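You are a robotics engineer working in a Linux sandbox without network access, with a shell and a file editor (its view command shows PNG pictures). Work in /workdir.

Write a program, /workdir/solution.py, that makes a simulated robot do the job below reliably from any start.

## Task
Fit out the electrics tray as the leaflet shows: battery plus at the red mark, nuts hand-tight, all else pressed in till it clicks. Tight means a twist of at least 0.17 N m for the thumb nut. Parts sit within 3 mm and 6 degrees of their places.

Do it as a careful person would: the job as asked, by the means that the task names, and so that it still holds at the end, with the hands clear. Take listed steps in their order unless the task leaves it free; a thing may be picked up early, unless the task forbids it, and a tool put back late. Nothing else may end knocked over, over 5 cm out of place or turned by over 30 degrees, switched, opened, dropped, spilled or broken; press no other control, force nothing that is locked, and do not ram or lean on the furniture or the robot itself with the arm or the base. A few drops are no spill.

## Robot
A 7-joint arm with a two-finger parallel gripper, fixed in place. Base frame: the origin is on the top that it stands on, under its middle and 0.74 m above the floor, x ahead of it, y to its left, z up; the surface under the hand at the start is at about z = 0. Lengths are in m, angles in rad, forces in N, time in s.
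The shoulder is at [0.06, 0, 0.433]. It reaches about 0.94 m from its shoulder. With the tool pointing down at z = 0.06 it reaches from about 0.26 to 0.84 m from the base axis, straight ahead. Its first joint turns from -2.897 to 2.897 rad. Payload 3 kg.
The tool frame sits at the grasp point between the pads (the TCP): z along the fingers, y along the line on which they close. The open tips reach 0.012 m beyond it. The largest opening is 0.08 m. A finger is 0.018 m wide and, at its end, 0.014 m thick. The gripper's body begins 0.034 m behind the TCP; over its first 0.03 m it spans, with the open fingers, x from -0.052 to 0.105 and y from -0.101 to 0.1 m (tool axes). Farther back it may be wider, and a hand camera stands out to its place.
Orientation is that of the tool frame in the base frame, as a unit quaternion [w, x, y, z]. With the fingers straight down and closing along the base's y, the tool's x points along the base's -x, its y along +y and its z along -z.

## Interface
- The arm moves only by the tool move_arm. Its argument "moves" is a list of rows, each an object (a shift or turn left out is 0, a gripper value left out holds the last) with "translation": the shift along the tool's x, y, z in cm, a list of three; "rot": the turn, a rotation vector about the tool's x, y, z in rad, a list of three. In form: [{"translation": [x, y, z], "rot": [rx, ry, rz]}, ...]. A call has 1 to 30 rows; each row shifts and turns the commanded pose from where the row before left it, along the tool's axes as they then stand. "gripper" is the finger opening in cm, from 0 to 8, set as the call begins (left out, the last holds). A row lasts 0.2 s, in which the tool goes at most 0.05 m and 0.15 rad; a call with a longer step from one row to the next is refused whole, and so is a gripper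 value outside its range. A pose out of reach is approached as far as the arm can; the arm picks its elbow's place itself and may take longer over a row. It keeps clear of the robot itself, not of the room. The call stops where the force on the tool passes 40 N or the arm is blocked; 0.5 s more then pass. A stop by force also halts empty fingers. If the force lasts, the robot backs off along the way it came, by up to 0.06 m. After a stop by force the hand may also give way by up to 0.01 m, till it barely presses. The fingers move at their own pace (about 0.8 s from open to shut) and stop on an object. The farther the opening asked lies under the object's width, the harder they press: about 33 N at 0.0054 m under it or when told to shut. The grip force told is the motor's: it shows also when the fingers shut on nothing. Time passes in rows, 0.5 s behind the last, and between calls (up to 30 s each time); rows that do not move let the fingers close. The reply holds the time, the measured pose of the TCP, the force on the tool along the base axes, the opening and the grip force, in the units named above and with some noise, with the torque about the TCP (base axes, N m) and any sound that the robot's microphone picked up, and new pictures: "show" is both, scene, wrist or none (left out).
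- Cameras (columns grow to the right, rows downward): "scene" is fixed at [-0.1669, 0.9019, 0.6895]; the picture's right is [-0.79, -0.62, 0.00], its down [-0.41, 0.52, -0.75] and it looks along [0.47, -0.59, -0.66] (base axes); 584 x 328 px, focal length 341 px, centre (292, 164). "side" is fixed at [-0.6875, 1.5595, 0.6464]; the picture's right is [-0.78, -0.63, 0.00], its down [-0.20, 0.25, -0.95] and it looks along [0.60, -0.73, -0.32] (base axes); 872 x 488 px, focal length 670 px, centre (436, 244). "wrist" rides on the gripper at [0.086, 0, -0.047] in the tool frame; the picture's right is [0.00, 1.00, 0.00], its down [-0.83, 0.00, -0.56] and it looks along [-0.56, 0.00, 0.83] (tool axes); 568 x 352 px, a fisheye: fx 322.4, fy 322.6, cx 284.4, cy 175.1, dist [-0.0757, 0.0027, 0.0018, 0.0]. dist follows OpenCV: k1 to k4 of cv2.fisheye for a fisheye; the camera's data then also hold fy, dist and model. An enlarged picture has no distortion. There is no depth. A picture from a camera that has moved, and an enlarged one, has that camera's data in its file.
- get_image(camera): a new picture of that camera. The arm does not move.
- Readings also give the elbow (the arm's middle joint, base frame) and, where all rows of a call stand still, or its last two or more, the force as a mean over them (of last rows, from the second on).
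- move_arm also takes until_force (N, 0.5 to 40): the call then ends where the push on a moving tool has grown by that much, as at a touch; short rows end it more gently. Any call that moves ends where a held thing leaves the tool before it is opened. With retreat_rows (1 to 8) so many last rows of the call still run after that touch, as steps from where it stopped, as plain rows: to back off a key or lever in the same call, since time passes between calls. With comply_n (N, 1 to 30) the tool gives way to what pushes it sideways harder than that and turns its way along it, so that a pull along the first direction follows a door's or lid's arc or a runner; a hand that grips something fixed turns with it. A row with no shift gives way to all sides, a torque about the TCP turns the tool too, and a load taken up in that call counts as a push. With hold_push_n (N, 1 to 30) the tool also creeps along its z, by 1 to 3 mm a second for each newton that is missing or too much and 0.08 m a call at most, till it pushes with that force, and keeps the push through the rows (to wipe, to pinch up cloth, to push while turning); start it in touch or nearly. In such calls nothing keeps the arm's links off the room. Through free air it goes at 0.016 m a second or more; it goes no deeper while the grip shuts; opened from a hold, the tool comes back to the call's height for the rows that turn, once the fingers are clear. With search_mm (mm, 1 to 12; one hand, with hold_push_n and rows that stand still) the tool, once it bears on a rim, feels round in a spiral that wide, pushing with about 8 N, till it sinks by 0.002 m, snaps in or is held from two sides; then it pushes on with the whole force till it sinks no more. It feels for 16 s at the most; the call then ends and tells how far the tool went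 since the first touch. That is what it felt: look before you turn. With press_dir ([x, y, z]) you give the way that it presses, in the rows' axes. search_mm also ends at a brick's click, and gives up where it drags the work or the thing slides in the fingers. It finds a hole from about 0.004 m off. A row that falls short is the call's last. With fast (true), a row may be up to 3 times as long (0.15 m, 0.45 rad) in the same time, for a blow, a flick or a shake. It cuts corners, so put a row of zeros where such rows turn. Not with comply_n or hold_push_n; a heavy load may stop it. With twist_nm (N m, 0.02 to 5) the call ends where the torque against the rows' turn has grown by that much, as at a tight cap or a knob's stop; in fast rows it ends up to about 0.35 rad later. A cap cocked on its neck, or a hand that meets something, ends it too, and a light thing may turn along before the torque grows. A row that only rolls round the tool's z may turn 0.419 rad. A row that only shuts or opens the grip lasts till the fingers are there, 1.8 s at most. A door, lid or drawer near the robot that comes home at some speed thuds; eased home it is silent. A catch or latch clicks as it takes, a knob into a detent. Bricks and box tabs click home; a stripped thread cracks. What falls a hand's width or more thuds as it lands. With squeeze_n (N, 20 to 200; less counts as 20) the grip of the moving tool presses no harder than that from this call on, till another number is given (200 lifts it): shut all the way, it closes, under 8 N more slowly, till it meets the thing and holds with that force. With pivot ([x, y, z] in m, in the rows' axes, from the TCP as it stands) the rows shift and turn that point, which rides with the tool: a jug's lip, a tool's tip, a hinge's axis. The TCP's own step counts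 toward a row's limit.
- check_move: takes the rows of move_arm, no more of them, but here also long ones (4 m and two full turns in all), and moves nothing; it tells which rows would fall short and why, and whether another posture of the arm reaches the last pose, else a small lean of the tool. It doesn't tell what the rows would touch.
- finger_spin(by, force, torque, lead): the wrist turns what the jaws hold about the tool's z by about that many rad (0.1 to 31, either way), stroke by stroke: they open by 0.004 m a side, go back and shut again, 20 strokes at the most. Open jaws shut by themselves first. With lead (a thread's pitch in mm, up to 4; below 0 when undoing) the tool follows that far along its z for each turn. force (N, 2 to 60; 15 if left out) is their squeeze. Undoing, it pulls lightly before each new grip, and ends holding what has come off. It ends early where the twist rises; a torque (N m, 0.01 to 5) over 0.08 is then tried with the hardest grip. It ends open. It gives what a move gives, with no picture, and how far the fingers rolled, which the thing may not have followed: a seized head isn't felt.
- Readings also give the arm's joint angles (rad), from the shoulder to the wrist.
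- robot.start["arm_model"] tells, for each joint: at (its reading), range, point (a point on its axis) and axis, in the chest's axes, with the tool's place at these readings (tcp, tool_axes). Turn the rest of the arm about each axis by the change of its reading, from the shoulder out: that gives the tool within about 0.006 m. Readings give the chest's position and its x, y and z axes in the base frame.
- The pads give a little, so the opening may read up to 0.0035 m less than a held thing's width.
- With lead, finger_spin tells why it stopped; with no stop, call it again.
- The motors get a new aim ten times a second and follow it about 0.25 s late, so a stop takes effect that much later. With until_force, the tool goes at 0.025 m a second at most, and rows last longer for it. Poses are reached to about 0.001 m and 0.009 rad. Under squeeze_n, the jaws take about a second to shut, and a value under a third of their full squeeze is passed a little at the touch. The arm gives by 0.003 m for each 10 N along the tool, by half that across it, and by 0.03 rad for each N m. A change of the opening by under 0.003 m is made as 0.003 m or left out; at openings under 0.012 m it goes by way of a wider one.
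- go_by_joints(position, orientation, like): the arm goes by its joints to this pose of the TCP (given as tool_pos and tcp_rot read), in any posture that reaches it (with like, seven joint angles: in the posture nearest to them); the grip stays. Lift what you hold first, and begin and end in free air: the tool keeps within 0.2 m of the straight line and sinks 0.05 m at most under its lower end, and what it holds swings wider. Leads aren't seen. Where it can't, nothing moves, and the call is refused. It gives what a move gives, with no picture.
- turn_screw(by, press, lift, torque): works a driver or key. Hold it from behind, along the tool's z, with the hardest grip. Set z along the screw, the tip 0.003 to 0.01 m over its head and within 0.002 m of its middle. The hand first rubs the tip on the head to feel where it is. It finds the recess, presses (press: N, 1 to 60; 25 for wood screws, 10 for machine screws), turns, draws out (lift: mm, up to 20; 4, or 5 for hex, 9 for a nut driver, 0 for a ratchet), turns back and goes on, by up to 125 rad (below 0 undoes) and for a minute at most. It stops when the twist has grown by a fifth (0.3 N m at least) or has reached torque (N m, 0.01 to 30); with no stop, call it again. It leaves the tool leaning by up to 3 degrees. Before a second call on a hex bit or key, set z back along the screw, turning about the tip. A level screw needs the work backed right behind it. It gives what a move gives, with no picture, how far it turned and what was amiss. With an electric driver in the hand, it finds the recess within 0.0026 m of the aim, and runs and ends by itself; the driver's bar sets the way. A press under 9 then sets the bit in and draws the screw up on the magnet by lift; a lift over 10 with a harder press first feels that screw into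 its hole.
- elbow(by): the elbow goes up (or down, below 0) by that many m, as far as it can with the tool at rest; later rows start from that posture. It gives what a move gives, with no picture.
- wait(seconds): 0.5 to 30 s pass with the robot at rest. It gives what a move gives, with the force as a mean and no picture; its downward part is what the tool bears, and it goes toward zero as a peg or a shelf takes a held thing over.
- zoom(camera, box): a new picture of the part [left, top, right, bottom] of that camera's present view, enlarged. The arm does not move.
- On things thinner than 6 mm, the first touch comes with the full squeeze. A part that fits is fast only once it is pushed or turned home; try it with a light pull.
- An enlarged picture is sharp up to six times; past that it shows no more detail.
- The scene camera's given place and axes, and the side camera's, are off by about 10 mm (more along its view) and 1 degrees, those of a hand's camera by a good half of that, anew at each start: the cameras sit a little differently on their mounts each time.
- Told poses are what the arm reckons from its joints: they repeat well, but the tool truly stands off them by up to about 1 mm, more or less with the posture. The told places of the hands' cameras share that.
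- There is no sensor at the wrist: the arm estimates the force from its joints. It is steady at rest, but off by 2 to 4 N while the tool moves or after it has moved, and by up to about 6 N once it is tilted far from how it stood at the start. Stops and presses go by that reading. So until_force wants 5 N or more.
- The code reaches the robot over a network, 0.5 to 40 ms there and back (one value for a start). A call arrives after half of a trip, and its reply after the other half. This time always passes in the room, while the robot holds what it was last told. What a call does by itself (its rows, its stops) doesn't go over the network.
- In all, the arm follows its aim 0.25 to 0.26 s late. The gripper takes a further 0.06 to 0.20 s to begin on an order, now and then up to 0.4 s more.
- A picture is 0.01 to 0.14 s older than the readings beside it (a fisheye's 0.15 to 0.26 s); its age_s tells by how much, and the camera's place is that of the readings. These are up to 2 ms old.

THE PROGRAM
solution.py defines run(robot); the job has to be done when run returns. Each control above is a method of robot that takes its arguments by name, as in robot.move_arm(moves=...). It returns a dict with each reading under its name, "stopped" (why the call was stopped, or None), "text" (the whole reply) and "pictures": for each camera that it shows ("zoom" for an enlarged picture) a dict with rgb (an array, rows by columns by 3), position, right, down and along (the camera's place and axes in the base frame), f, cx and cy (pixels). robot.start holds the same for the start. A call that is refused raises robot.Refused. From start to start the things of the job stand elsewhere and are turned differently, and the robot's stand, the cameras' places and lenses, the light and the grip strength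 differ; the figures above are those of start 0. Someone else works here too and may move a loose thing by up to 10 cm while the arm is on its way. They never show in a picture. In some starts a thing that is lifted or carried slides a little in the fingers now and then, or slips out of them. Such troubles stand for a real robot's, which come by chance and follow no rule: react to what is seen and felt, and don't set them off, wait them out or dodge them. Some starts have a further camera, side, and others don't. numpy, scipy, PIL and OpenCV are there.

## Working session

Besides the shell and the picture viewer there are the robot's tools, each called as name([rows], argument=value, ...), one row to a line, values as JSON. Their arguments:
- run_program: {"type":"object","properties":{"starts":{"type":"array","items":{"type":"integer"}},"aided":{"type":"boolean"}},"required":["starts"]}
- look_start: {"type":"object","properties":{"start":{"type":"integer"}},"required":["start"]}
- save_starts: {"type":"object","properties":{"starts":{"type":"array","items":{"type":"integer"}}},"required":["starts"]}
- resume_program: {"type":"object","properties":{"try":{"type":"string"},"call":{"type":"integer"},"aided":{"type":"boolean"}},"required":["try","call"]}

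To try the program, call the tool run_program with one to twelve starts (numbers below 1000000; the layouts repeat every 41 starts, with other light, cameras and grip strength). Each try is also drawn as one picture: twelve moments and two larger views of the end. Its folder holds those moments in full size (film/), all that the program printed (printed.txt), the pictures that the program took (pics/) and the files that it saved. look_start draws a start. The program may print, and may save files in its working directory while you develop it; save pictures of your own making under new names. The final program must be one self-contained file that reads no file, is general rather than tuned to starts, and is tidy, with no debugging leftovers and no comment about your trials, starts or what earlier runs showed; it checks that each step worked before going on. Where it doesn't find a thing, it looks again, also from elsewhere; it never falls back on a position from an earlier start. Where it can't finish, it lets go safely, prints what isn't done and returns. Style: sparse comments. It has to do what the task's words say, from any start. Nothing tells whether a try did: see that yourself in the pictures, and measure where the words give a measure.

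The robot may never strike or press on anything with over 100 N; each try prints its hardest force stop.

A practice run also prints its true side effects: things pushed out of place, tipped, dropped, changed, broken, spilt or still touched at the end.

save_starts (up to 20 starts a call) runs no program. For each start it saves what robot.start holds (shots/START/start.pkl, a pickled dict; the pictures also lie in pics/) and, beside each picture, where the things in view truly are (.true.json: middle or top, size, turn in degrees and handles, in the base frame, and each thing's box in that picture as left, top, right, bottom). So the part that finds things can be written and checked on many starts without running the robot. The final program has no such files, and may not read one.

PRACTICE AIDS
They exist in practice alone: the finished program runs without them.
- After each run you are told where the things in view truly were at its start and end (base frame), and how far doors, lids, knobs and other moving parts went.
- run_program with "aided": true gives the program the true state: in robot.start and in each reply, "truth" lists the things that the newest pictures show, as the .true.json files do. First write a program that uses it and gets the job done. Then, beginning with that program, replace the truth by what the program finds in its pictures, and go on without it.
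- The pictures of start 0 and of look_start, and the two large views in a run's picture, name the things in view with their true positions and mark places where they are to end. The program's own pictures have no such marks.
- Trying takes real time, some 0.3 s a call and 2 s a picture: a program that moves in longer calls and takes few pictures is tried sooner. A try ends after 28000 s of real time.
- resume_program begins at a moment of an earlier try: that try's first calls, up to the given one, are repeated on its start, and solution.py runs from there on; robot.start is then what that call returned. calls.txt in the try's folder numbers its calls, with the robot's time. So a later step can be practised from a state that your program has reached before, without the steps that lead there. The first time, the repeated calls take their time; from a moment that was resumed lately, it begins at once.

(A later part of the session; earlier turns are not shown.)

```bash
cd /workdir; cat src/70_lookout* src/50_station* src/90_run*
```

```text
# ---------------------------------------------------------------- keeping track of the parts

STOCK = ([BATTERY, COVER, IGNITION, FLASHER, REGULATOR, RELAY, RELAY, BAR, NUT, NUT, RED_CAP, BLACK_CAP]
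         + [FUSES[amps] for amps in (30, 15, 10, 10, 20, 5)])
ANYWHERE = Boxes.span((-500, 500), (-200, 230), (0, 115))


def difference(kind, A, B):
    """How far apart two poses of a part put its corners."""
    return norm(carry(A, kind.corners)[:, None] - carry(B, kind.corners)).min(1).max()


def slot_poses(kind, T):
    """The ways in which a fuse may lean, if it stands in a slot."""
    for x, y, foot, _ in SLOTS if kind in FUSES.values() and T[2, 2] > 0.8 else ():
        if norm(kind.middle(T)[:2] - (x, y)) < 6:
            poses = pose((x, y, 7), rot(1, steps(1, 1 / 3) * (0.45 if foot == PLATE_TOP else 0.28))) @ pose(-7 * UP)
            return shifted(poses, np.outer(foot - kind.lowest(poses), UP))
    return []


class Lookout(Planner):
    def __init__(self, robot):
        super().__init__(robot)
        self.parts = [Part(kind) for kind in STOCK]
        self.inspected = None
        self.surveys = 0

    def look(self, points, grain=0.3):
        """A view of the points; the arm's frame is set right by it."""
        self.arm.base = self.nominal
        view = self.shoot(points, grain)
        self.arm.base = self.relate(view, self.boxes() + self.load.at(self.arm.T)) @ self.nominal
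        return view

    def look_from(self, bearing, centre, distance, points, grain=0.3):
        try:
            self.travel(*self.viewpoint(centre, distance, bearing))
        except Trouble:
            return []
        return [self.look(points, grain)]

    def bearings(self):
        present = np.arctan2(self.arm.T[1, 0], self.arm.T[0, 0])
        roomy = 1 if self.arm.q[6] > -0.8 else -1
        return present + roomy * np.array([0, 2.1, 4.2, 1.0])

    def note(self, part, T, sure):
        """The clear cover looks alike from both sides, so it is taken to lie as it did before."""
        if part.kind is COVER and T[:3, 2] @ (UP if part.T is None else part.T[:3, 2]) < 0:
            T = T @ COVER.flip
        part.T, part.last, part.sure = T, part.kind.middle(T), sure

    def seek(self, part, views, region):
        """Searches the views for a part; a pose is offered only once till a close look has confirmed it."""
        find = search(part.kind, views, region, self.scenery + self.boxes() + part.mirages)
        if find and find.share > 0.42:
            self.note(part, find.T, find.share > 0.72 and find.resting)
            part.mirages += part.kind.boxes.at(find.T)

    def take_stock(self, views):
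        for view in views:
            self.relate(view, self.boxes())
        for part in self.parts:
            if part.T is None:
                self.seek(part, views, TABLE)

    def survey_anew(self):
        self.loose, self.arm.base = ANYWHERE, self.nominal
        self.surveys += 1
        try:
            self.take_stock(self.survey(0.7 * (-1) ** self.surveys))
        finally:
            self.loose = Boxes()

    def hunt(self, part):
        """Looks for a lost part round its last place, then everywhere."""
        if part.last is not None:
            x, y, _ = centre = part.last * (1, 1, 0) + 20 * UP
            part.last, views = None, []
            self.loose = Boxes.block(260, 260, (0, 30 + 2 * part.kind.radius), x, y)
            for bearing in self.bearings():
                if len(views) < 2:
                    views += self.look_from(bearing, centre, 300, centre + CORNERS * (140, 140, 0), 0.45)
            self.loose = Boxes()
            self.seek(part, views, (x - 135, x + 135, y - 135, min(y + 135, 260)))
        if part.T is None:
            self.survey_anew()
        if part.T is None:
            part.mirages = Boxes()
            raise Trouble('the %s was not found' % part.kind.name)

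    def patches(self, part, views):
        kind = part.kind
        return patches_round(kind, views, kind.middle(part.T), kind.radius + 6, self.scenery + FITTINGS + self.boxes(part))

    def locate(self, part, views):
        """The part near the place where it is thought to be."""
        kind, known, patches = part.kind, self.scenery + self.boxes(part), self.patches(part, views)
        if not patches:
            return None
        best = best_of(kind, [refine(kind, patches, T, True, 2.5, 0.3) for T in slot_poses(kind, part.T)], known)
        if best and best.share > 0.62:
            return best
        x, y, _ = centre = kind.middle(part.T)
        far = 14 + kind.radius
        best = settle(kind, patches, part.T)
        for enough, attempt in ((0.85, lambda: search_near(kind, views, centre, 14, known)),
                                (0.72, lambda: search_by_colour(kind, views, (x - far, x + far, y - far, y + far), known))):
            if best.share < enough:
                best = max(best, attempt() or best, key=lambda find: find.score)
        return best

    def inspect(self, part):
        """Looks closely at a part from several sides; one that is not there counts as lost."""
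        kind, centre, views, find = part.kind, part.kind.middle(part.T), [], None
        points = centre + CORNERS * (kind.radius + 22) * (1, 1, 0.5)
        for bearing in self.bearings():
            views += self.look_from(bearing, centre, 130 + 1.7 * kind.radius, points, 0.3 + kind.radius / 600)
            if len(views) > 1:
                find = self.locate(part, views)
                if len(views) > 2 or not find or not 0.4 < find.share < 0.7:
                    break
        if not find or find.share < 0.5:
            part.T, part.sure = None, False
            return
        self.note(part, find.T, True)
        self.inspected, part.mirages = part, Boxes()
        for other in self.parts:
            if other is not part and other.T is not None and not other.seat:
                patches = other.kind.boxes.at(other.T).distance(centre).min() < kind.radius + 25 and self.patches(other, views)
                find = patches and settle(other.kind, patches, other.T)
                if find and find.share > 0.65:
                    self.note(other, find.T, other.sure)

    def glance(self, part, also=()):
        points = part.kind.middle(part.T) + CORNERS * (part.kind.radius + 20) * (1, 1, 0.4)
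        return self.look(np.r_[points, np.reshape(also, (-1, 3))], 0.3 + part.kind.radius / 400)

    def sighted(self, part, views=None):
        """Tells whether the part lies as thought, by a look from where the hand is; small shifts are taken over."""
        kind = part.kind
        patches = self.patches(part, views or [self.glance(part)])
        find = patches and refine(kind, patches, part.T, True, rise=0.05)
        if find and not find.hidden and find.share > 0.55 and difference(kind, find.T, part.T) < 4 + kind.radius / 20:
            self.note(part, find.T, True)
        else:
            part.sure = part is self.inspected and (not find or find.hidden or find.share > 0.38)
        return part.sure

    def seams(self):
        shape = Shape(1)
        for side in (-1, 1):
            start = np.array([9, side * (self.arm.width / 2 + 9.3), -2])
            shape.edge(start, start + 10 * UP, EYE[0], EYE[0], -side * EYE[1], shape.FLAT, True)
        return shape

    def play(self, view):
        """How far the pair of fingers stands off the tool's middle, by the seams behind their pads."""
        seams, hand = self.seams(), self.arm.T
        patch = Patch(view, hand[:3, 3], self.arm.width / 2 + 25, 'bright', 0.15)
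        patch.blockers = Boxes()
        off, = align(seams, [patch], lambda x: [inv(view.T) @ hand @ pose(EYE[1] * x)], [1.5], (2, 1.2, 0.7))
        good, due = support(seams, [patch], hand @ pose(EYE[1] * off))
        return np.clip(off, -1.3, 1.3) * (good > max(0.65 * due, 6))

    def in_hand(self, view, part, loose=False):
        """The grip on a held part as the view shows it, and the share of the part that bears it out."""
        kind, hand, held = part.kind, self.arm.T, inv(part.G)
        pads = fingers(self.arm.width - 1.2, self.arm.width).at(hand)
        patch = Patch(view, kind.middle(hand @ held), kind.radius + 16, kind.colour, 0.25, pads, kind.accent)
        to_camera = inv(view.T) @ hand
        sight = unit((kind.middle(held) - inv(to_camera)[:3, 3]) * (1, 0, 1))
        axes = np.array([sight, EYE[1], np.cross(sight, EYE[1])])
        spread = np.array([0.3, 0.8, 1.5, 0.02, 0.06, 0.02]) * (1 + 3 * loose)

        def attempt(slide, turn, reaches):
            def place(x):
                return moved(shifted(held, slide), np.r_[x[:3] @ axes, x[3:] + EYE[1] * turn], kind.centre)

            found = place(align(kind.shape, [patch], lambda x: [to_camera @ place(x)], spread, reaches))
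            good, due = support(kind.shape, [patch], hand @ found)
            return good / max(due, 1.5 * kind.radius) - 0.012 * difference(kind, found, held), found

        share, found = attempt(np.zeros(3), 0, (2, 1.5, 1, 0.7))
        if share < 0.7 or difference(kind, found, held) > 2:
            spread[0] = 1.5
            slides = [np.zeros(3)] + [d * far for d in (-hand[2, :3] * (1, 0, 1), EYE[0], -EYE[0]) for far in (3, 6)]
            other = max((attempt(slide, turn, (2.5, 1.5, 1, 0.7)) for slide in slides for turn in steps(0.4, 0.2)),
                        key=lambda item: item[0])
            if other[0] > share + 0.05:
                share, found = other
        return (inv(found) if share > 0.4 else part.G), share
# ---------------------------------------------------------------- moving about and looking

BERTH = 22.0


class Station:
    """The arm and its camera at the bench."""

    def __init__(self, robot):
        self.robot = robot
        self.arm = Arm(robot)
        self.joints = self.arm.joints
        self.lens = robot.start['pictures']['wrist']
        self.mount = inv(self.arm.told) @ View([self.lens], None, 0).mount
        self.correction = np.eye(4)
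        self.gains = np.ones(3, np.float32)
        self.fixed = self.scenery = STAND
        self.leaflet = LEAFLET_ANYWHERE
        self.loose = Boxes()
        self.load = Boxes()

    def obstacles(self):
        return self.fixed + self.loose

    def arm_clearance(self, q, obstacles=None):
        centres, radii = self.joints.balls(q)
        obstacles = self.obstacles() if obstacles is None else obstacles
        return (obstacles.distance(carry(self.arm.base, centres)).min(-1) - radii).min(-1)

    def posture(self, T, also=(), obstacles=None, margin=12):
        """The easiest clear posture at T from which the other poses can be reached, and its strain."""
        to_base = inv(self.arm.base)
        q = self.joints.postures(to_base @ T)
        strain = self.joints.strain(q)
        for _ in range(5):
            if not len(q) or strain.min() > 3:
                break
            best = strain.argmin()
            way = [q[best]]
            for other in also:
                way.append(self.joints.follow(way[-1], to_base @ other))
                if way[-1] is None or self.joints.slack(way[-1]) < 0.04:
                    break
            else:
                if self.arm_clearance(np.array(way), obstacles).min() > margin:
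                    return way[-1], float(self.joints.strain(np.array(way)).max())
            keep = abs(q - q[best]).max(1) > 0.35
            q, strain = q[keep], strain[keep]
        return None, np.inf

    def gaps(self, q):
        """The room round the hand and round the arm's links in each posture."""
        movers = fingers(self.arm.width, self.arm.width) + HAND + self.load
        T = self.arm.base @ self.joints.forward(q)
        return clearance(movers, T, self.obstacles(), BERTH).min(1), np.minimum(self.arm_clearance(q), BERTH)

    def hazard(self, a, b):
        """The cost of swinging between two postures: for passing close to things, and for carrying a load high."""
        length = abs(b - a).max()
        count = 6 + max(14 * length, norm(self.joints.forward(a) - self.joints.forward(b)).sum() / 25)
        q = a + np.linspace(0, 1, int(count))[:, None] * (b - a)
        hand, links = self.gaps(q)
        if hand.min() < min(hand[0], hand[-1], 7) - 1.5 or links.min() < min(links[0], links[-1], 14) - 3:
            return np.inf
        p = self.joints.forward(q)[:, :3, 3]
        chord = np.linspace(p[0], p[-1], 20)
        if norm(p[:, None] - chord).min(1).max() > 170 or p[:, 2].min() < chord[:, 2].min() - 40:
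            return np.inf
        due = np.minimum(hand[0] + 0.15 * norm(p - p[0]), hand[-1] + 0.15 * norm(p - p[-1]))
        height = bool(len(self.load.h)) * max(p[:, 2].mean() - 80, 0)
        return 0.5 * (np.minimum(due, BERTH) - hand - 1).clip(0).max() + length * height / 100

    def raised(self, q, height):
        T = self.arm.base @ self.joints.forward(q)
        if T[2, 3] >= height:
            return q
        outward = unit((T[:3, 3] - self.arm.base[:3, 3]) * (1, 1, 0))
        for out in (0, 50, 110, -60):
            up = self.joints.follow(q, inv(self.arm.base) @ shifted(T, UP * (height - T[2, 3]) + outward * out))
            if up is not None and self.joints.slack(up) > 0.02:
                return up
        return q

    def aside(self, q):
        """The nearest posture level with q from which the hand can rise."""
        for far, heading in [(0, 0), *grid((30, 60, 100, 150), around(8))]:
            side = self.joints.follow(q, shifted(self.joints.forward(q), far * rot(2, heading)[:, 0]))
            if side is not None and self.joints.slack(side) > 0.02:
                if self.hazard(q, side) + self.hazard(side, self.raised(side, 150)) < np.inf:
                    return side
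        return q

    def stopovers(self, ends):
        ends = [*map(self.aside, ends), ends.mean(0)]
        stops = [self.raised(end, height) for end in ends for height in (0, 115, 150, 200, 280, 380)]
        for end, (shoulder, elbow) in itertools.product(ends, ((0, 2.1), (-0.45, 2.4))):
            stops += [np.r_[end[0], shoulder, 0, elbow, end[4:]], np.r_[end[0], shoulder, 0, elbow, 0, 1.1, end[6]]]
        stops = np.unique(stops, axis=0)
        return stops[np.minimum(*self.gaps(stops)) > 5]

    def above(self, q):
        """The posture straight over q, as little higher as gives the hand room to swing, and how much higher it is."""
        ways, lifts = [q], (0, 10, 22, 36, 52, 70)
        for lift in lifts[1:]:
            up = self.joints.follow(ways[-1], shifted(self.joints.forward(q), UP * lift))
            if up is None or self.joints.slack(up) < 0.04:
                break
            ways.append(up)
        room = np.minimum(*self.gaps(np.array(ways)))
        best = np.where(np.cumprod(room > min(room[0], 4) - 0.5), np.minimum(room, 10), -np.inf).argmax()
        return ways[best], lifts[best]

    def route(self, q, barred):
        """The postures on the way to q, which is as low as is safe and has none of the barred legs."""
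        stops = np.array([self.arm.q, q])
        if barred or self.hazard(*stops) > 0.8:
            stops = np.r_[stops, self.stopovers(stops)]
        costs = abs(stops[:, None] - stops).max(-1) + 0.5
        for leg in barred:
            costs[np.ix_(*[abs(stops - end).max(1) < 0.2 for end in leg])] = np.inf
        known = set()
        while True:
            before = dijkstra(np.where(costs < np.inf, costs, 0), indices=0, return_predecessors=True)[1]
            if before[1] < 0:
                raise Trouble('there is no clear way to a place')
            way = [1]
            while way[0] != 0:
                way.insert(0, before[way[0]])
            legs = [leg for leg in zip(way, way[1:]) if leg not in known]
            if not legs:
                return stops[way[1:]]
            for i, j in legs:
                costs[i, j] += self.hazard(stops[i], stops[j])
                known.add((i, j))

    def travel(self, T, q):
        """Goes through free air to T, which the posture q reaches."""
        rise, (q, lift), barred = self.above(self.arm.q)[1], self.above(q), []
        if rise:
            self.arm.nudge(UP * rise, 15)
        while len(barred) < 25:
            way = self.route(q, barred)
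            for left, stop in zip(range(len(way))[::-1], way):
                if not self.arm.swing(stop, None if left else shifted(T, UP * lift)):
                    barred.append((self.arm.q, stop))
                    break
            else:
                if not lift or self.arm.line(T, 12):
                    return
                break
        raise Trouble('the arm found no way to a place')

    def camera(self, T):
        return T @ self.mount @ self.correction

    def zoom(self, boxes):
        self.arm.rest()
        pictures = [self.robot.zoom(camera='wrist', box=box)['pictures']['zoom'] for box in boxes]
        return self.register(View(pictures, self.arm.told, self.arm.width))

    def register(self, view):
        view.T = self.arm.base @ view.mount @ self.correction
        view.gains = self.gains
        view.blockers = fingers(view.opening, view.opening).at(self.arm.base @ view.told)
        return view

    def shoot(self, points, grain=0.5):
        """A view that takes in the points, with pixels of at most about grain mm."""
        p = carry(inv(self.camera(self.arm.T)), points)
        xy = np.clip(p[:, :2] / np.maximum(p[:, 2:], 10), (-0.7, -0.58), (0.7, 0.5))
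        lo, extent = xy.min(0), np.maximum(np.ptp(xy, axis=0), 0.05)
        counts = np.ceil(extent / (540 * grain / max(p[:, 2].mean(), 40)))
        half = max(0.525 * (extent / counts).max(), 0.14)
        boxes = []
        for tile in grid(*map(range, counts.astype(int))):
            corners = lo + extent * (tile + 0.5) / counts + half * grid((-1, 1), (-1, 1))
            theta = np.arctan(norm(corners))
            radius = theta * (1 + self.lens['dist'][0] * theta ** 2) * self.lens['f']
            uv = unit(corners) * radius[:, None] + (self.lens['cx'], self.lens['cy'])
            u, v = np.clip(uv, 0, self.lens['rgb'].shape[1::-1]).round().T
            boxes.append([int(u[:2].max()), int(v[::2].max()), int(u[2:].min()), int(v[1::2].min())])
        view = self.zoom(boxes)
        view.middle = np.mean(points, 0)
        return view

    def relate(self, view, blockers=Boxes()):
        """Sets the view right by the bench's edges in it; returns the correction."""
        patch = Patch(view, view.middle, 600, 'bright', blockers=blockers)
        drift = inv(fit(BENCH, [patch], np.eye(4), [0.8] * 3 + [0.002] * 3, (2, 1.5, 1, 0.7), view.middle))
        view.T, view.blockers = drift @ view.T, view.blockers.at(drift)
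        return drift

    def viewpoint(self, target, distance, bearing, slant=0.55, freedom=0.8):
        """A clear pose from which the camera sees the target from about this bearing and slant."""
        turn, lower, above, far = grid(steps(freedom, 0.2), (0, -0.15, 0.2), (0.15, 0, 0.3), (1, 1.25, 1.55, 2)).T
        R = tool(bearing + turn + PI, 0.6 - slant - lower - above)
        sight = (rot(2, bearing + turn) @ rot(1, slant + lower))[:, :, 2]
        eyes = target + sight * (distance * far)[:, None]
        T = pose(eyes - R @ self.mount[:3, 3], R)
        cost = abs(turn) + 1.5 * abs(lower) + 2 * abs(above - 0.15) + 1.5 * (far - 1)
        obstacles = self.obstacles()
        movers = fingers(self.arm.width, self.arm.width) + HAND + self.load
        cost += 9 * (clearance(movers, T, obstacles, 25).min(1) < 25)
        cost += 2 * obstacles.hide(target + sight * 22, eyes)
        best = (8, None, None)
        for i in np.argsort(cost):
            if cost[i] >= best[0]:
                break
            q, strain = self.posture(T[i], margin=25)
            best = min(best, (cost[i] + strain, T[i], q), key=lambda item: item[0])
        if best[1] is None:
            raise Trouble('no place to look from')
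        return best[1:]

    def find_tray(self):
        def overlook(azimuth):
            T = pose(rot(2, azimuth) @ (390, 0, 400), tool(azimuth, 0.45))
            self.travel(T, self.posture(T)[0])

        if self.arm.T[2, 3] < 330:
            self.arm.nudge(UP * (330 - self.arm.T[2, 3]))
        for azimuth in (0.2, 0.9, -0.6, -1.4, 1.6):
            overlook(azimuth)
            for T in tray_candidates(self.zoom([[0, 0, *self.lens['rgb'].shape[1::-1]]])):
                if 250 < norm(T[:2, 3]) < 700 and T[0, 3] > 0:
                    overlook(np.arctan2(T[1, 3], T[0, 3]))
                    T, share = tray_in(self.shoot(carry(T, TRAY_CORNERS), 1), T)
                    if share > 0.4:
                        return self.set_board(T)
        raise Trouble('the tray was not found')

    def set_board(self, T):
        """T is the board's pose in the robot's frame."""
        middle = carry(T, [TRAY_MIDDLE])[0]
        R = rot(2, np.arctan2(T[1, 0], T[0, 0]))
        self.arm.base = inv(pose((middle - R @ TRAY_MIDDLE) * (1, 1, 0), R))
        self.nominal = self.arm.base
        self.furnish(self.leaflet)

    def furnish(self, leaflet):
        self.leaflet, stand = leaflet, STAND.at(self.nominal)
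        self.scenery = stand if leaflet is LEAFLET_ANYWHERE else stand + leaflet
        self.furniture = FITTINGS + ROOM + leaflet + stand
        self.fixed = GROUND + self.furniture

    def survey(self, turn=0.0):
        """Views of the whole bench, from both sides."""
        views = []
        for x, bearing in ((-330, 0), (-330, PI), (0, PI), (0, 0), (330, PI), (330, 0)):
            try:
                self.travel(*self.viewpoint(np.array([x, 20.0, 10]), 400, bearing + turn, 0.45))
            except Trouble:
                continue
            views.append(self.shoot(grid((x - 200, x + 200), (-230, 245), [10]), 0.55))
        return views

    def calibrate(self):
        """Finds the camera's true place on the hand and the board's on the table; returns a survey."""
        views, trays = [], []
        for bearing in (-PI / 2, PI, PI / 2, 0, 2.4, -0.8, 0.8, -2.4):
            aside = rot(2, bearing)[:, 1] * 70 * (-1) ** len(views)
            try:
                self.travel(*self.viewpoint(TRAY_MIDDLE + aside, 280, bearing, 0.45, 0.4))
            except Trouble:
                continue
            view = self.shoot(TRAY_CORNERS)
            T, share = tray_in(view, np.eye(4))
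            if share > 0.4:
                views.append(view)
                trays.append(inv(view.T) @ T)
            if len(views) == 4:
                break
        if len(views) < 3:
            raise Trouble('the tray could not be measured')

        def board(x):
            return pose((x[6], x[7], 0), rot(2, x[8]))

        def place(x):
            return inv(self.arm.base @ np.array([view.mount for view in views]) @ moved(np.eye(4), x)) @ board(x)

        def adopt(x):
            self.correction = moved(np.eye(4), x)
            self.set_board(inv(self.arm.base) @ board(x))
            for view in views:
                self.register(view)
            x[6:] = 0

        spread = np.array([6, 6, 12, 0.015, 0.015, 0.015, 30, 30, 0.1])
        probes = TRAY_MIDDLE + grid((-90, 90), (-50, 50), [0])
        x = np.zeros(9)
        for _ in range(3):
            miss = [carry(place(x + d), probes).ravel() for d in np.r_[[0 * x], np.diag(spread * 1e-3)]]
            J, r = np.transpose(miss[1:] - miss[0]) * 1e3, miss[0] - carry(np.array(trays), probes).ravel()
            x += np.linalg.solve(J.T @ J + np.eye(9), -J.T @ r - x / spread) * spread
        adopt(x)
        self.gains = white_balance(views)
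        survey = self.survey()
        views += survey
        patches = [Patch(view, view.middle, 600, 'bright') for view in views]
        adopt(align(BENCH, patches, place, spread, (5, 4, 3, 2, 1.5, 1, 0.7), x))
        self.furnish(leaflet_in(survey))
        return survey


def run(robot):
    fitter = Fitter(robot)
    try:
        fitter.work()
    except (Trouble, robot.Refused) as trouble:
        print('Stopped:', trouble)
    fitter.retire()
    missing = [seat.kind.name for seats in fitter.steps for seat in seats if not seat.part]
    print('Not fitted: ' + ', '.join(missing) if missing else 'The tray is fitted out.')
```

```bash
cd /workdir; cat src/40_bench* src/45_parts*; cat dev/seg.py dev/spy.py dev/g.sh dev/f.sh dev/lg.sh
```

```text
# ---------------------------------------------------------------- the bench

BOARD_TOP, PLATE_TOP = 9.0, 25.0
FUSE_SOCKETS = [(-108 + 20 * i, -48, 12.1, 26.1, 35) for i in range(6)]
SOCKETS = FUSE_SOCKETS + [(-100, 4, 37.2, 31.2, 40.6), (-35, 4, 37.2, 31.2, 40.6),
                          (95, -40, 29.1, 29.1, 37), (95, 58, 37.1, 21.1, 37)]
ROUND_SOCKET = (30, 4, 36, 40.5)
STUDS = [(-115, 67), (25, 67)]
STUD_TOP = 131.0
LABELS = [(x, -77, 16.5, 12.6) for x, *_ in FUSE_SOCKETS] + [(-120, 42, 22.4, 22.4)]
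HOLDERS = ([(180 + 31 * i, -10, 13.8, 28, 18.2) for i in range(6)]
           + [(190, 50, 39.8, 33.8, 22.7), (255, 50, 39.8, 33.8, 22.7), (205, 115, 39.8, 23.8, 17), (300, 115, 32, 32, 17)])
ROUND_HOLDER = (320, 50, 38, 22.7)
RESTS = [(x, 40, 5.7, 30, 15.5) for x in (-310, -220)]
POCKETS = ([(*holder[:4], BOARD_TOP) for holder in HOLDERS[6:]] + [(*socket[:4], PLATE_TOP) for socket in SOCKETS[6:]]
           + [(*ROUND_HOLDER[:3], 0, BOARD_TOP), (*ROUND_SOCKET[:3], 0, PLATE_TOP)])
RAIL = (0, 156, 719.5, 7.7, 19.4)


def walls(x, y, w, d, top, foot, thick=3.0):
    boxes = Boxes()
    for s in (-0.5, 0.5):
        boxes += Boxes.block(thick, d, (foot, top), x + s * (w - thick), y)
        boxes += Boxes.block(w, thick, (foot, top), x, y + s * (d - thick))
    return boxes


def round_wall(x, y, d, top, foot):
    R = rot(2, around(12))
    return Boxes(pose(R[:, :, 0] * (d / 2 - 1.5) + (x, y, (top + foot) / 2), R), [(1.5, d / 7.5, (top - foot) / 2)] * 12)


GROUND = (Boxes.span((-570, 600), (-355, 445), (-40, 0))
          + Boxes.span((-360, 360), (-110, 160), (-5, BOARD_TOP))
          + Boxes.block(290, 200, (0, 18)) + Boxes.block(280, 190, (0, PLATE_TOP)))
NESTS = sum([walls(*s, PLATE_TOP) for s in SOCKETS] + [walls(*h, BOARD_TOP) for h in HOLDERS]
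            + [Boxes.block(6, 30, (PLATE_TOP, 33), -58 + s, -48) for s in (-61, 61)]
            + [Boxes.block(w, d, (0, top), x, y) for x, y, w, d, top in RESTS + [RAIL]],
            walls(-45, 58, 122, 47, 49, PLATE_TOP)
            + round_wall(*ROUND_SOCKET, PLATE_TOP) + round_wall(*ROUND_HOLDER, BOARD_TOP))
FITTINGS = sum([Boxes.block(6, 6, (PLATE_TOP, STUD_TOP), *s) for s in STUDS], NESTS)
ROOM = Boxes.span((-900, 900), (440, 600), (0, 1500)) + Boxes.span((600, 1100), (-360, 440), (0, 130))
LEAN = rot(0, -0.524)
LEAFLET = Boxes.span((-213, 213), (0, 60), (-4, 310)).at(pose(R=LEAN))
LEAFLET_ANYWHERE = Boxes.span((-350, 350), (-55, 60), (-4, 320)).at(pose((0, 229, 0), LEAN))
STAND = (Boxes.span((-260, 148), (-135, 220), (66, 102)) + Boxes.drum(220, (98, 250), 40, 0)
         + Boxes.drum(170, (250, 520), 60, 0) + Boxes.block(90, 90, (66, 1200), -170, 170))


def tray_shape(step):
    shape = Shape(step)
    for x, y, w, d, top in SOCKETS:
        shape.box(w, d, (PLATE_TOP, top), x, y)
    x, y, d, top = ROUND_SOCKET
    shape.turned([(d, PLATE_TOP), (d, top)], x, y)
    for x, y, w, d in LABELS:
        shape.patch(w, d, (x, y, PLATE_TOP))
    return shape


def bench_shape():
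    shape = tray_shape(6).box(719.5, 269.3, (0, BOARD_TOP), 0, 25.2, toned=False)
    for x, y, w, d, top in HOLDERS[:-1] + RESTS + [RAIL, (0, 0, 289.7, 199.7, 17.9)]:
        shape.box(w, d, (BOARD_TOP, top), x, y, toned=False)
    return shape


TRAY, ROUGH_TRAY, BENCH = tray_shape(4), tray_shape(9), bench_shape()
TRAY_MIDDLE = np.array([-10, -10, 30.0])
TRAY_CORNERS = np.array(list(itertools.product((-140, 130), (-95, 80), [30.0])))


def white_balance(views):
    bare = np.r_[grid(range(20, 66, 4), range(-85, -35, 4), [PLATE_TOP]), grid(range(60, 130, 4), range(-10, 20, 4), [PLATE_TOP])]
    grey = np.median([np.median(sample(view.rgb, view.project(bare)[:, None])[:, 0], 0) for view in views], 0)
    return (grey[1] / grey).astype(np.float32)


def tray_candidates(view, count=2):
    """Likely poses of the tray in a view from high above, best first."""
    grain = 4.0
    centre = view.on_level(np.array(view.rgb.shape[1::-1]) / 2, 20)[0]
    xs, ys = centre[0] + steps(700, grain), centre[1] + steps(700, grain)
    rgb, valid = view.plan(xs, ys, 30)
    image = tone(rgb.astype(np.float32), 'bright')
    image[~valid] = np.median(image[valid])
    image = cv2.GaussianBlur(image, (0, 0), 1.0)
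    model = np.ones((440, 440), np.float32)
    model[120:320, 75:365] = 0
    x, y, d, _ = ROUND_SOCKET
    cv2.circle(model, (220 + x, 220 + y), 17, 1.6, 3)
    for level, thickness, marks in ((1.6, 3, SOCKETS), (1.3, -1, LABELS)):
        for x, y, w, d, *_ in marks:
            a, b = (np.round(220 + np.array([x, y]) + s * np.array([w - 2, d - 2]) / 2).astype(int) for s in (-1, 1))
            cv2.rectangle(model, tuple(a.tolist()), tuple(b.tolist()), level, thickness)
    model = cv2.GaussianBlur(model, (0, 0), grain)
    X, Y = np.meshgrid(*[steps(184, grain)] * 2)
    found = []
    for yaw in around(120):
        uv = np.stack([X, Y], -1) @ rot(2, yaw)[:2, :2]
        mask = (abs(uv) < (157, 110)).all(-1)
        template = sample(model, uv + 220)
        template = ((template - template[mask].mean()) * mask).astype(np.float32)
        mask = mask.astype(np.float32)
        total, squares = (cv2.matchTemplate(v, mask, cv2.TM_CCORR) for v in (image, image ** 2))
        spread = np.sqrt(np.maximum(squares - total ** 2 / mask.sum(), 0.03 * mask.sum()))
        score = cv2.matchTemplate(image, template, cv2.TM_CCORR) / spread / np.linalg.norm(template)
        i, j = np.unravel_index(score.argmax(), score.shape)
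        found.append((score[i, j], pose((xs[j + len(X) // 2], ys[i + len(X) // 2], 0), rot(2, yaw))))
    best = []
    for score, T in sorted(found, key=lambda item: -item[0]):
        if all(abs(T - other)[:3, :3].max() > 0.3 for _, other in best):
            best.append((score, T))
    return [T for _, T in best[:count]]


def tray_in(view, T, reach=21, blockers=Boxes()):
    """The tray's pose near T in one view, and the share of its edges that the picture confirms."""
    centre = carry(T, [TRAY_MIDDLE])[0]
    patch = Patch(view, centre, 170, 'bright', 0.5, blockers)
    sight = unit(centre - view.eye)
    for slack, far, turn in ((3, reach, 0.06), (1.5, 3, 0.015)):
        poses = np.array([moved(T, np.r_[sight * depth, 0, 0, yaw], TRAY_MIDDLE)
                          for yaw in steps(turn, slack / 150) for depth in steps(far * 0.8, 2 * slack)])
        shifts = grid(steps(far, slack), steps(far, slack), [0])
        scores = patch.sweep(ROUGH_TRAY, poses, shifts, slack)
        i, j = np.unravel_index(scores.argmax(), scores.shape)
        T = shifted(poses[i], shifts[j])
    T = fit(TRAY, [patch], T, [8, 8, 8, 0.02, 0.02, 0.02], (2.5, 1.5, 1, 0.6), TRAY_MIDDLE)
    good, due = support(TRAY, [patch], T)
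    return T, good / max(due, 300)




def leaflet_in(views):
    """The room that the leaflet takes up, by its foot and its sides."""
    shape, foot, side, normal = Shape(8), 210 * EYE[0], 130 * LEAN[:, 2], -LEAN[:, 1]
    for a, b, out in ((-foot, foot, -LEAN[:, 2]), (foot, foot + side, EYE[0]), (-foot, side - foot, -EYE[0])):
        shape.edge(a, b, normal, normal, out, shape.FLAT, True)
    patches = [Patch(view, view.middle, 600, 'bright', 1.0) for view in views]
    poses, shifts = pose((0, 215, 0), rot(2, steps(0.16, 0.02))), grid(steps(160, 4), steps(52, 4), [0])
    scores = sum(patch.sweep(shape, poses, shifts, 4) for patch in patches)
    i, j = np.unravel_index(scores.argmax(), scores.shape)
    T = fit(shape, patches, shifted(poses[i], shifts[j]), [4, 4, 1, 1e-5, 1e-5, 0.02], (5, 3, 2))
    good, due = support(shape, patches, T)
    return LEAFLET.at(T) if good > max(0.55 * due, 150) else LEAFLET_ANYWHERE
# ---------------------------------------------------------------- the parts

def fuse_shape(shape):
    shape.box(4.6, 19, (7, 19))
    for y in (-4.7, 4.7):
        shape.box(0.8, 5.5, (0, 7), 0, y, toned=False, weight=1.5)
    return shape


def relay_shape(shape):
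    shape.box(30, 24, (11, 38), fillet=0.6)
    for x, y in grid((-8, 8), (-7, 7)):
        shape.box(6.3, 0.8, (0, 11), x, y, toned=False, weight=0.7)
    return shape.strokes((-9, 0, 38), (9, 0, 38), EYE[1], UP, 8, 45)


def flasher_shape(shape):
    shape.turned([(28.2, 11), (28.2, 40), (24.2, 42)])
    for x, y in grid((-5.3, 5.3), (-7, 7)):
        shape.box(6, 0.8, (0, 11), x, y, toned=False)
    return shape


def regulator_shape(shape):
    shape.box(22, 22, (0, 14), fillet=0.6).box(41.5, 41.5, (14, 26.6), toned=False, faces=False)
    for x in steps(20, 6.65):
        first, inner = len(shape.p), abs(x) < 19
        shape.box(2.1, 41.5, (26.6, 37.8), x, toned=False, weight=0.35 if inner else 0.8, faces=False)
        shape.kind[first:] = shape.MARK if inner else shape.CREASE
    return shape


def ignition_shape(shape):
    return shape.box(51.8, 22.2, (14, 54), fillet=1.5).box(30, 14, (0, 14), toned=False, fillet=0.6)


def battery_shape(shape):
    shape.box(113, 38, (0, 85), fillet=1.5)
    for x in (-40, 40):
        shape.ring(16, 85.5, x, -9, weight=2).turned([(8, 85.5), (8, 93)], x, -9)
    shape.face(rot(2, around(6))[:, :, 0] * 6.2 + (-40, -9, 85.5), UP, 2000, False)
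    return shape


def bar_shape(shape):
    shape.box(158, 14, (0, 4)).box(48, 14, (4, 12))
    for x, (z, facing) in itertools.product((-70, 70), ((0, -1), (4, 1))):
        shape.ring(7.5, z, x, 0, facing, weight=2)
    return shape


def nut_shape(shape):
    return shape.turned([(24.5, 0), (24.5, 15)]).ring(7, 15).ring(7, 0, facing=-1)


def cap_shape(shape):
    shape.circle(7.8, 10, 0, 0, (1, 0), (1, 0), shape.MARK, False)
    return shape.turned([(15.6, 0), (15.6, 13.7), (13.6, 15)]).ring(9, 0, facing=-1, weight=2)


def cover_shape(shape):
    return shape.box(132, 34, (0, 22.6))


def sphere_points(n):
    z, a = 1 - (2 * np.arange(n) + 1) / n, np.arange(n) * PI * (3 - np.sqrt(5))
    return rot(2, a) @ rot(1, np.arccos(z))


class Kind:
    """A sort of part. Its fold tells how many turns about its z axis look alike; 0 is round."""

    def __init__(self, name, colour, build, boxes, fold=2, sides=(0, PI / 2), accent='grey'):
        self.name, self.colour, self.accent, self.boxes, self.fold = name, colour, accent, boxes, fold
        self.corners = boxes.corners()
        self.centre = boxes.T[0, :3, 3]
        self.core = boxes.h[0]
        self.round = len(boxes.h) >= 4
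        if self.round:
            self.core = self.core[[0, 0, 2]]
            rings = boxes.T[::4, 2, 3, None] + np.outer(boxes.h[::4, 2], (-1, 1))
            self.corners = np.concatenate([rot(2, around(24))[:, :, 0] * r + UP * z
                                           for r, zs in zip(boxes.h[::4, 0], rings) for z in zs])
        self.top = self.centre[2] + self.core[2]
        self.flip = pose(2 * self.centre, rot(0, PI))
        self.radius = norm(self.corners - self.centre).max()
        self.slack = np.clip(self.radius / 8, 2, 4)
        girth = 0.8 * np.sort(boxes.h[0])[1]
        self.shape = build(Shape(np.clip(self.radius / 9, 2, 4), girth))
        self.rough = build(Shape(np.clip(self.radius / 3.2, 4, 12), girth))
        self.rests = np.array([EYE, rot(0, PI)] + [rot(0, PI / 2) @ rot(2, side) for side in sides])
        turns = around(4 * int(1.2 * self.radius / self.slack + 1))
        self.rolls = turns[:len(turns) // fold if fold else 1]
        self.resting = np.concatenate([rot(2, self.rolls if i < 2 else turns) @ R for i, R in enumerate(self.rests)])
        self.heights = -self.lowest(self.placed(self.resting, np.zeros(3)))

    def leaning(self):
        rolls = around(24)[:24 // self.fold if self.fold else 1]
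        return (sphere_points(150)[:, None] @ rot(2, rolls)).reshape(-1, 3, 3)

    def placed(self, R, middle):
        return pose(middle - R @ self.centre, R)

    def middle(self, T):
        return carry(T, [self.centre])[..., 0, :]

    def span(self, line):
        """The part's ends along a line in its frame; the bar is spanned lengthwise at its block."""
        reach = self.corners[:8 if self is BAR and abs(line[0]) > 0.9 else None] @ line
        return np.array([reach.min(), reach.max()])

    def lowest(self, T):
        return carry(T, self.corners)[..., 2].min(-1)


FUSE_BOXES = Boxes.block(5, 19, (7, 19)) + Boxes.block(1, 15, (0, 7))
FUSES = {amps: Kind('%d A fuse' % amps, colour, fuse_shape, FUSE_BOXES)
         for amps, colour in ((5, 'orange'), (10, 'red'), (15, 'blue'), (20, 'yellow'), (30, 'green'))}
RELAY = Kind('relay', 'black', relay_shape, Boxes.block(30, 24, (11, 38)) + Boxes.block(23, 1, (0, 11), 0, -7)
             + Boxes.block(23, 1, (0, 11), 0, 7))
FLASHER = Kind('flasher', 'orange', flasher_shape, Boxes.drum(28, (11, 42)) + Boxes.drum(19, (0, 11)),
               sides=around(8)[:4])
REGULATOR = Kind('regulator', 'grey', regulator_shape, Boxes.block(42, 42, (14, 38)) + Boxes.block(22, 22, (0, 14)))
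IGNITION = Kind('ignition unit', 'blue', ignition_shape, Boxes.block(52, 22, (14, 54)) + Boxes.block(30, 14, (0, 14)))
BATTERY = Kind('battery', 'grey', battery_shape, Boxes.block(113, 38, (0, 85)) + Boxes.block(8, 8, (85, 94), -40, -9)
               + Boxes.block(8, 8, (85, 94), 40, -9), 1, around(4), 'red')
BAR = Kind('bar', 'brass', bar_shape, Boxes.block(48, 14, (0, 12)) + Boxes.block(158, 14, (0, 4)), sides=[0])
NUT = Kind('thumb nut', 'brass', nut_shape, Boxes.drum(24.5, (0, 15)), 0, [0])
RED_CAP, BLACK_CAP = (Kind(name + ' cap', colour, cap_shape, Boxes.drum(16, (0, 15)), 0, [0])
                      for name, colour in (('red', 'red'), ('black', 'black')))
COVER = Kind('fuse cover', 'grey', cover_shape, Boxes.block(132, 34, (0, 23)), sides=[0])



LIMIT=4200
SEGS=[3]
def HOOK(S,log):
    _l=leaflet
    init=Fitter.__init__
    def init2(self,r):
        init(self,r)
        k=SEGS[int(r.start['pictures']['wrist']['rgb'].sum())%len(SEGS)]
        log('SEGMENT',k); print('SEGMENT',k)
        st=self.steps
        self.steps=[st[:2],st[2:4],st[4:],st,st[2:]][k]
    Fitter.__init__=init2

import pickle, time, traceback, sys as _sys
_run = run
def run(robot):
    LOG=open('log.txt','w'); S={'t':0,'n':0,'truth':[],'depth':0,'F':None,'views':[],'t0':time.time(),'cpu':time.process_time()}
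    np.set_printoptions(precision=1,suppress=True,linewidth=200)
    def log(*a):
        LOG.write('%4d %4.0f %s%s\n'%(S['n'],S['t'],' '*S['depth'],' '.join(str(x) for x in a))); LOG.flush()
    known=('t:','tool_pos','tcp_rot','ft_force','wrist_torque','grip_width','finger_force','joint angles','elbow','chest position','chest axes','joints allow','mean force','stops so far')
    class R:
        Refused=robot.Refused; start=robot.start
        def __getattr__(s,k):
            f=getattr(robot,k)
            def g(**kw):
                try: r=f(**kw)
                except robot.Refused as e: log('!refused',k,str(e)[:150],*([np.round(S['F'].arm.q,2).tolist(),np.round(kw['like'],2).tolist()] if 'like' in kw else [])); raise
                S['n']+=1
                S['t']=r.get('t',S['t'])
                if r.get('truth'): S['truth']=r['truth']
                if k in('move_arm','go_by_joints','finger_spin'):
                    ex=[l[:130] for l in r['text'].split('\n') if l and not l.startswith(known)]
                    F=S['F']
                    if ex and F: log('.',k[:4],(F.arm.base@np.r_[np.array(r['tool_pos'])*1000,1])[:3],'F',np.array(r['ft_force']),'w%.1f'%(r['grip_width']*1000),[e.replace('the force on the tool changed by as much as was asked','UF').split('; the')[0] for e in ex])
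                return r
            return g
    SHORT={'scooter battery':'battery','hold-down bar':'bar','five amp fuse':'5 A fuse','ten amp fuse':'10 A fuse','fifteen amp fuse':'15 A fuse','twenty amp fuse':'20 A fuse','thirty amp fuse':'30 A fuse','thumb nut':'thumb nut','terminal cap':'cap','square relay':'relay','ignition unit':'ignition unit','finned regulator':'regulator','round flasher':'flasher','fuse cover':'fuse cover'}
    def mid(kind,T): return carry(T,[(kind.corners.min(0)+kind.corners.max(0))/2])[0]
    def tru(kind,T):
        F=S['F']; ts=[t for t in S['truth'] if SHORT.get(t['name'])==kind.name.replace('red ','').replace('black ','')]
        if not ts or T is None: return ''
        B=getattr(F,'true_base',None)
        if B is None:
            b=inv(F.nominal); a=np.round(np.arctan2(b[1,0],b[0,0])/(PI/4))*PI/4
            c=min([(285,280),(235,380),(470,68),(285,380),(285,180),(400,-4),(380,-235),(380,-285),(435,103)],key=lambda c:norm(b[:2,3]-c))
            B=F.true_base=inv(pose((*c,0),rot(2,a)))
        m=mid(kind,T); cs=[carry(B,[np.array(t['centre'])*1000])[0] for t in ts]; i=int(np.argmin(norm(np.array(cs)-m)))
        return 'ERR%s tilt %d/%d'%(m-cs[i],np.degrees(angle_between(T[:3,2],UP)),ts[i]['tilt'])
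    def show(x):
        if isinstance(x,Part): return '<%s %s>'%(x.kind.name,None if x.T is None else mid(x.kind,x.T))
        if isinstance(x,Seat): return '[%s %d]'%(x.kind.name,x.T[0,3])
        if isinstance(x,Find): return 'Find(%s z%s %.2f %s) %s'%(mid(x.kind,x.T),x.T[:3,2].round(2).tolist(),x.share,'R' if x.resting else 'free',tru(x.kind,x.T))
        if isinstance(x,Plan):
            if x.cost==np.inf and not hasattr(x,'end'): return 'Plan(none)'
            d=x.__dict__; return 'Plan(%.1f %s)'%(x.cost,' '.join([d['part'].kind.name if 'part' in d else '','P='+show(d['P']) if 'P' in d else '','push%s'%d['push'] if d.get('push') is not None else ('%s%d^%.0f'%(type(d['goal']).__name__,d['goal'].T[0,3],d['end'][2,3]-d['goal'].T[2,3]) if d.get('goal') else 'floor'),'w%.0f'%d['width'] if 'width' in d else '','' if d.get('flush',True) else 'SKEW']))
        if isinstance(x,np.ndarray) and x.shape==(4,4): return '%s/y%d,t%d'%(x[:3,3],np.degrees(np.arctan2(x[1,1],x[0,1]))-90,np.degrees(np.arccos(np.clip(-x[2,2],-1,1)))*np.sign(x[2,0]+1e-9))
        if isinstance(x,(float,np.floating)): return '%.2f'%x
        if isinstance(x,(tuple,)): return '('+','.join(show(y) for y in x)+')'
        if isinstance(x,(list,View,Boxes)): return '_'
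        return str(x)
    def wrap(cls,name,before=True):
        f=getattr(cls,name)
        def g(self,*a,**k):
            args=' '.join(show(x) for x in a); t0=time.process_time()
            if before: log(name,args)
            S['depth']+=1
            try: r=f(self,*a,**k)
            except Exception as e: S['depth']-=1; log('!'+name,type(e).__name__,e); raise
            S['depth']-=1; dt=time.process_time()-t0
            if not before or r is not None: log(('=' if before else name+' '+args+' ='),show(r),'(%.0fs cpu)'%dt if dt>3 and not before else '')
            return r
        setattr(cls,name,g)
    for n in 'pick insert park set_down press screw push inspect hunt finish recover release review pry'.split(): wrap(Fitter,n)
    for n in 'next_step descend drive locate ending free_spot helper_for'.split(): wrap(Fitter,n,False)
    wrap(Fitter,'play',False)
    def world(F): return [(p.kind.name,p.T,bool(p.seat),p.sure) for p in F.parts]
    _look=Fitter.look; _hand=Fitter.in_hand; _sighted=Fitter.sighted; _seek=Fitter.seek; _zoom=Fitter.zoom
    def zoom(self,boxes):
        v=_zoom(self,boxes); v.id=len(S['views']); S['views'].append([v,None]); S['views'][-1][1]=dict(n=S['n'],world=world(self),tool=self.arm.T,truth=S['truth'],q=self.arm.q)
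        if v.id>14:
            old=S['views'][v.id-14]; old[0]=pack(old[0])
        return v
    def pack(v):
        if isinstance(v,dict): return v
        d=dict(v.__dict__); d['rgb']=cv2.imencode('.jpg',v.rgb,[1,95,cv2.IMWRITE_JPEG_SAMPLING_FACTOR,cv2.IMWRITE_JPEG_SAMPLING_FACTOR_444])[1]; d['valid']=cv2.imencode('.png',v.valid)[1]; d['blockers']=(v.blockers.T,v.blockers.h); return d
    def look(self,*a,**k):
        v=_look(self,*a,**k); d=self.arm.base@inv(self.nominal); m=v.middle
        S['views'][v.id][1].update(tool=self.arm.T,held=self.held and (self.held.kind.name,self.held.G))
        log('view',v.id,v.rgb.shape[:2],'drift',carry(d,[m])[0]-m,'tool',show(self.arm.T)); return v
    _print=print; seen=set()
    def print2(*a):
        t=' '.join(map(str,a))
        if t not in seen and (len(seen)<6 or 'Setback' not in t): _print(t)
        seen.add(t)
    globals()['print']=print2
    def in_hand(self,view,part,loose=False):
        G=part.G; G2,share=_hand(self,view,part,loose); k=part.kind; D=inv(G2)@G
        S['views'][view.id][1]['G2']=G2
        log('in_hand %.2f'%share,'shift',k.middle(inv(G2))-k.middle(inv(G)),'turn',np.degrees(spin_of(D[:3,:3])),'w%.1f'%self.arm.width,tru(k,self.arm.T@inv(G2))); return G2,share
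    def sighted(self,part,views=None):
        T=part.T; S['last']=None; r=_sighted(self,part,views); f=S['last']
        if f: S['views'][-1][1]['find']=(part.kind.name,f.T)
        log('sighted',part.kind.name if views else '',r,show(f),'HIDDEN' if f and f.hidden else '','moved %.1f'%difference(part.kind,f.T,T) if f else ''); return r
    _refine=refine; _search=search
    def refine2(*a,**k):
        S['last']=_refine(*a,**k); return S['last']
    def search2(*a,**k):
        S['note']=_search(*a,**k); return S['note']
    globals().update(refine=refine2,search=search2)
    def seek(self,part,views,region):
        t0=time.process_time(); S['note']=None; _seek(self,part,views,region); log('seek',part.kind.name,show(S['note']).split('ERR')[0],'%.0fs'%(time.process_time()-t0))
    Fitter.look=look; Fitter.in_hand=in_hand; Fitter.sighted=sighted; Fitter.seek=seek; Fitter.zoom=zoom
    _init=Fitter.__init__
    def init(self,r): _init(self,r); S['F']=self
    Fitter.__init__=init
    _adv=Fitter.advance
    def advance(self,seat):
        if seat is not S.get('seat'): log('######',show(seat)); S['seat']=seat
        st={k:v for k,v in self.__dict__.items() if k in('mount','correction','gains','nominal','lens')}
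        st.update(leaflet=(self.leaflet.T,self.leaflet.h),world=world(self),n=S['n'],base=self.arm.base,start={k:robot.start[k] for k in('arm_model','chest position') if k in robot.start},held=self.held and (self.parts.index(self.held),self.held.G),seats=[self.parts.index(s.part) if s.part else None for s in sum(self.steps,[])],q=self.arm.q,moves=[p.moves for p in self.parts])
        S.setdefault('states',[]).append(st)
        if time.time()-S['t0']>globals().get('LIMIT',4000): raise KeyboardInterrupt
        return _adv(self,seat)
    Fitter.advance=advance
    if 'STATE' in globals():
        st=STATE; S['n']=st['call']
        R.start={**st['start'],**robot.start,'pictures':{'wrist':st['lens']}}
        def prepare(F):
            for k in('mount','correction','gains','nominal'): setattr(F,k,st[k])
            F.arm.base=F.nominal; F.furnish(Boxes(*st["leaflet"]) if "leaflet" in st else LEAFLET.at(pose((0,229,3)))); F.arm.base=st['base']
            for p,(name,T,seated,sure) in zip(F.parts,st['world']): p.T=T; p.sure=sure; p.last=None if T is None else p.kind.middle(T)
            for s,i in zip(sum(F.steps,[]),st['seats']):
                if i is not None: s.part=F.parts[i]; s.part.seat=s
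            if st['held']: F.held=F.parts[st['held'][0]]; F.held.G=st['held'][1]; F.held.T=None; F.load=F.held.kind.boxes.at(inv(F.held.G))
            if 'EXPERIMENT' in globals():
                EXPERIMENT(F,log,S); raise KeyboardInterrupt
        Fitter.prepare=prepare
    if 'HOOK' in globals(): HOOK(S,log)
    try: _run(R())
    except KeyboardInterrupt: pass
    except BaseException: log(traceback.format_exc()); print(traceback.format_exc()[-600:])
    finally:
        print('robot %.0f s, real %.0f s, cpu %.0f s, calls %d'%(S['t'],time.time()-S['t0'],time.process_time()-S['cpu'],S['n']))
        pickle.dump(dict(views=[(pack(v),m) for v,m in S['views']],states=S.get('states',[])),open('spy.pkl','wb'))
#!/bin/bash
/workdir/dev/f.sh "$@" | grep -v -E 'refused|play _|hunt <|Trouble the arm was stopped|ending <|next_step <' | sed -E 's/v[0-9]+ //g; s/ \([0-9]+s cpu\)//; s/ tilt [0-9]+\/[0-9]+//; s/ F \[[^]]*\] w0.0 \[.*left the tool.*/ DROP/' | cut -c1-130
#!/bin/bash
/workdir/dev/lg.sh "$@" | grep -v -E 'descend.* = -?[01]\.|sighted.* True|move \[.*UF.\]$|free_spot|^[0-9]+ (insert|park|set_down)|in_hand|inspect'
#!/bin/bash
# lg.sh run [from call] [to call]: compact log
awk -v a=${2:-0} -v b=${3:-99999} '$1+0>=a && $1+0<=b' /workdir/runs/$1/log.txt | python3 -c "
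import sys,re
last=None;view=''
for l in sys.stdin:
    l=l.rstrip()
    m=re.match(r'\s*(\d+)\s+(\d+) (.*)',l)
    if not m: print(l); continue
    n,t,r=m.groups(); s=r.strip()
    if s.startswith('view'): view+='v'+s.split()[1]+' '; continue
    if s.startswith(('seek','release','= True','finish','pick ','recover')) and not (s.startswith('seek') and int(n)>70): continue
    r=re.sub(r'\s+',' ',r).replace('[ ','[').replace(' ]',']').replace('. ',' ').replace('.]',']').replace('stopped in row ','r').replace('[0 0 1] ','')
    r=re.sub(r'z\[([-\d.]+), ([-\d.]+), ([-\d.]+)\] ',lambda m:'' if float(m[3])>0.995 else 'z%s,%s,%s '%m.groups(),r)
    r=re.sub(r'next_step <[^>]*> \[[^\]]*\] =','next',r); r=re.sub(r'locate <[^>]*> _ =','locate',r); r=re.sub(r'^ ?(insert|park|set_down) \S+ \S+ \S+/\S+',r'\1',r); r=re.sub(r'descend \[[^\]]*\]/\S+','descend',r); r=re.sub(r'drive \[[^\]]*\]/\S+ \[[^\]]*\]','drive',r); r=r.replace('Find(','(').replace('Plan(','(')
    if r==last: continue
    last=r; print(n,view+r.strip()[:190]); view=''
"
```

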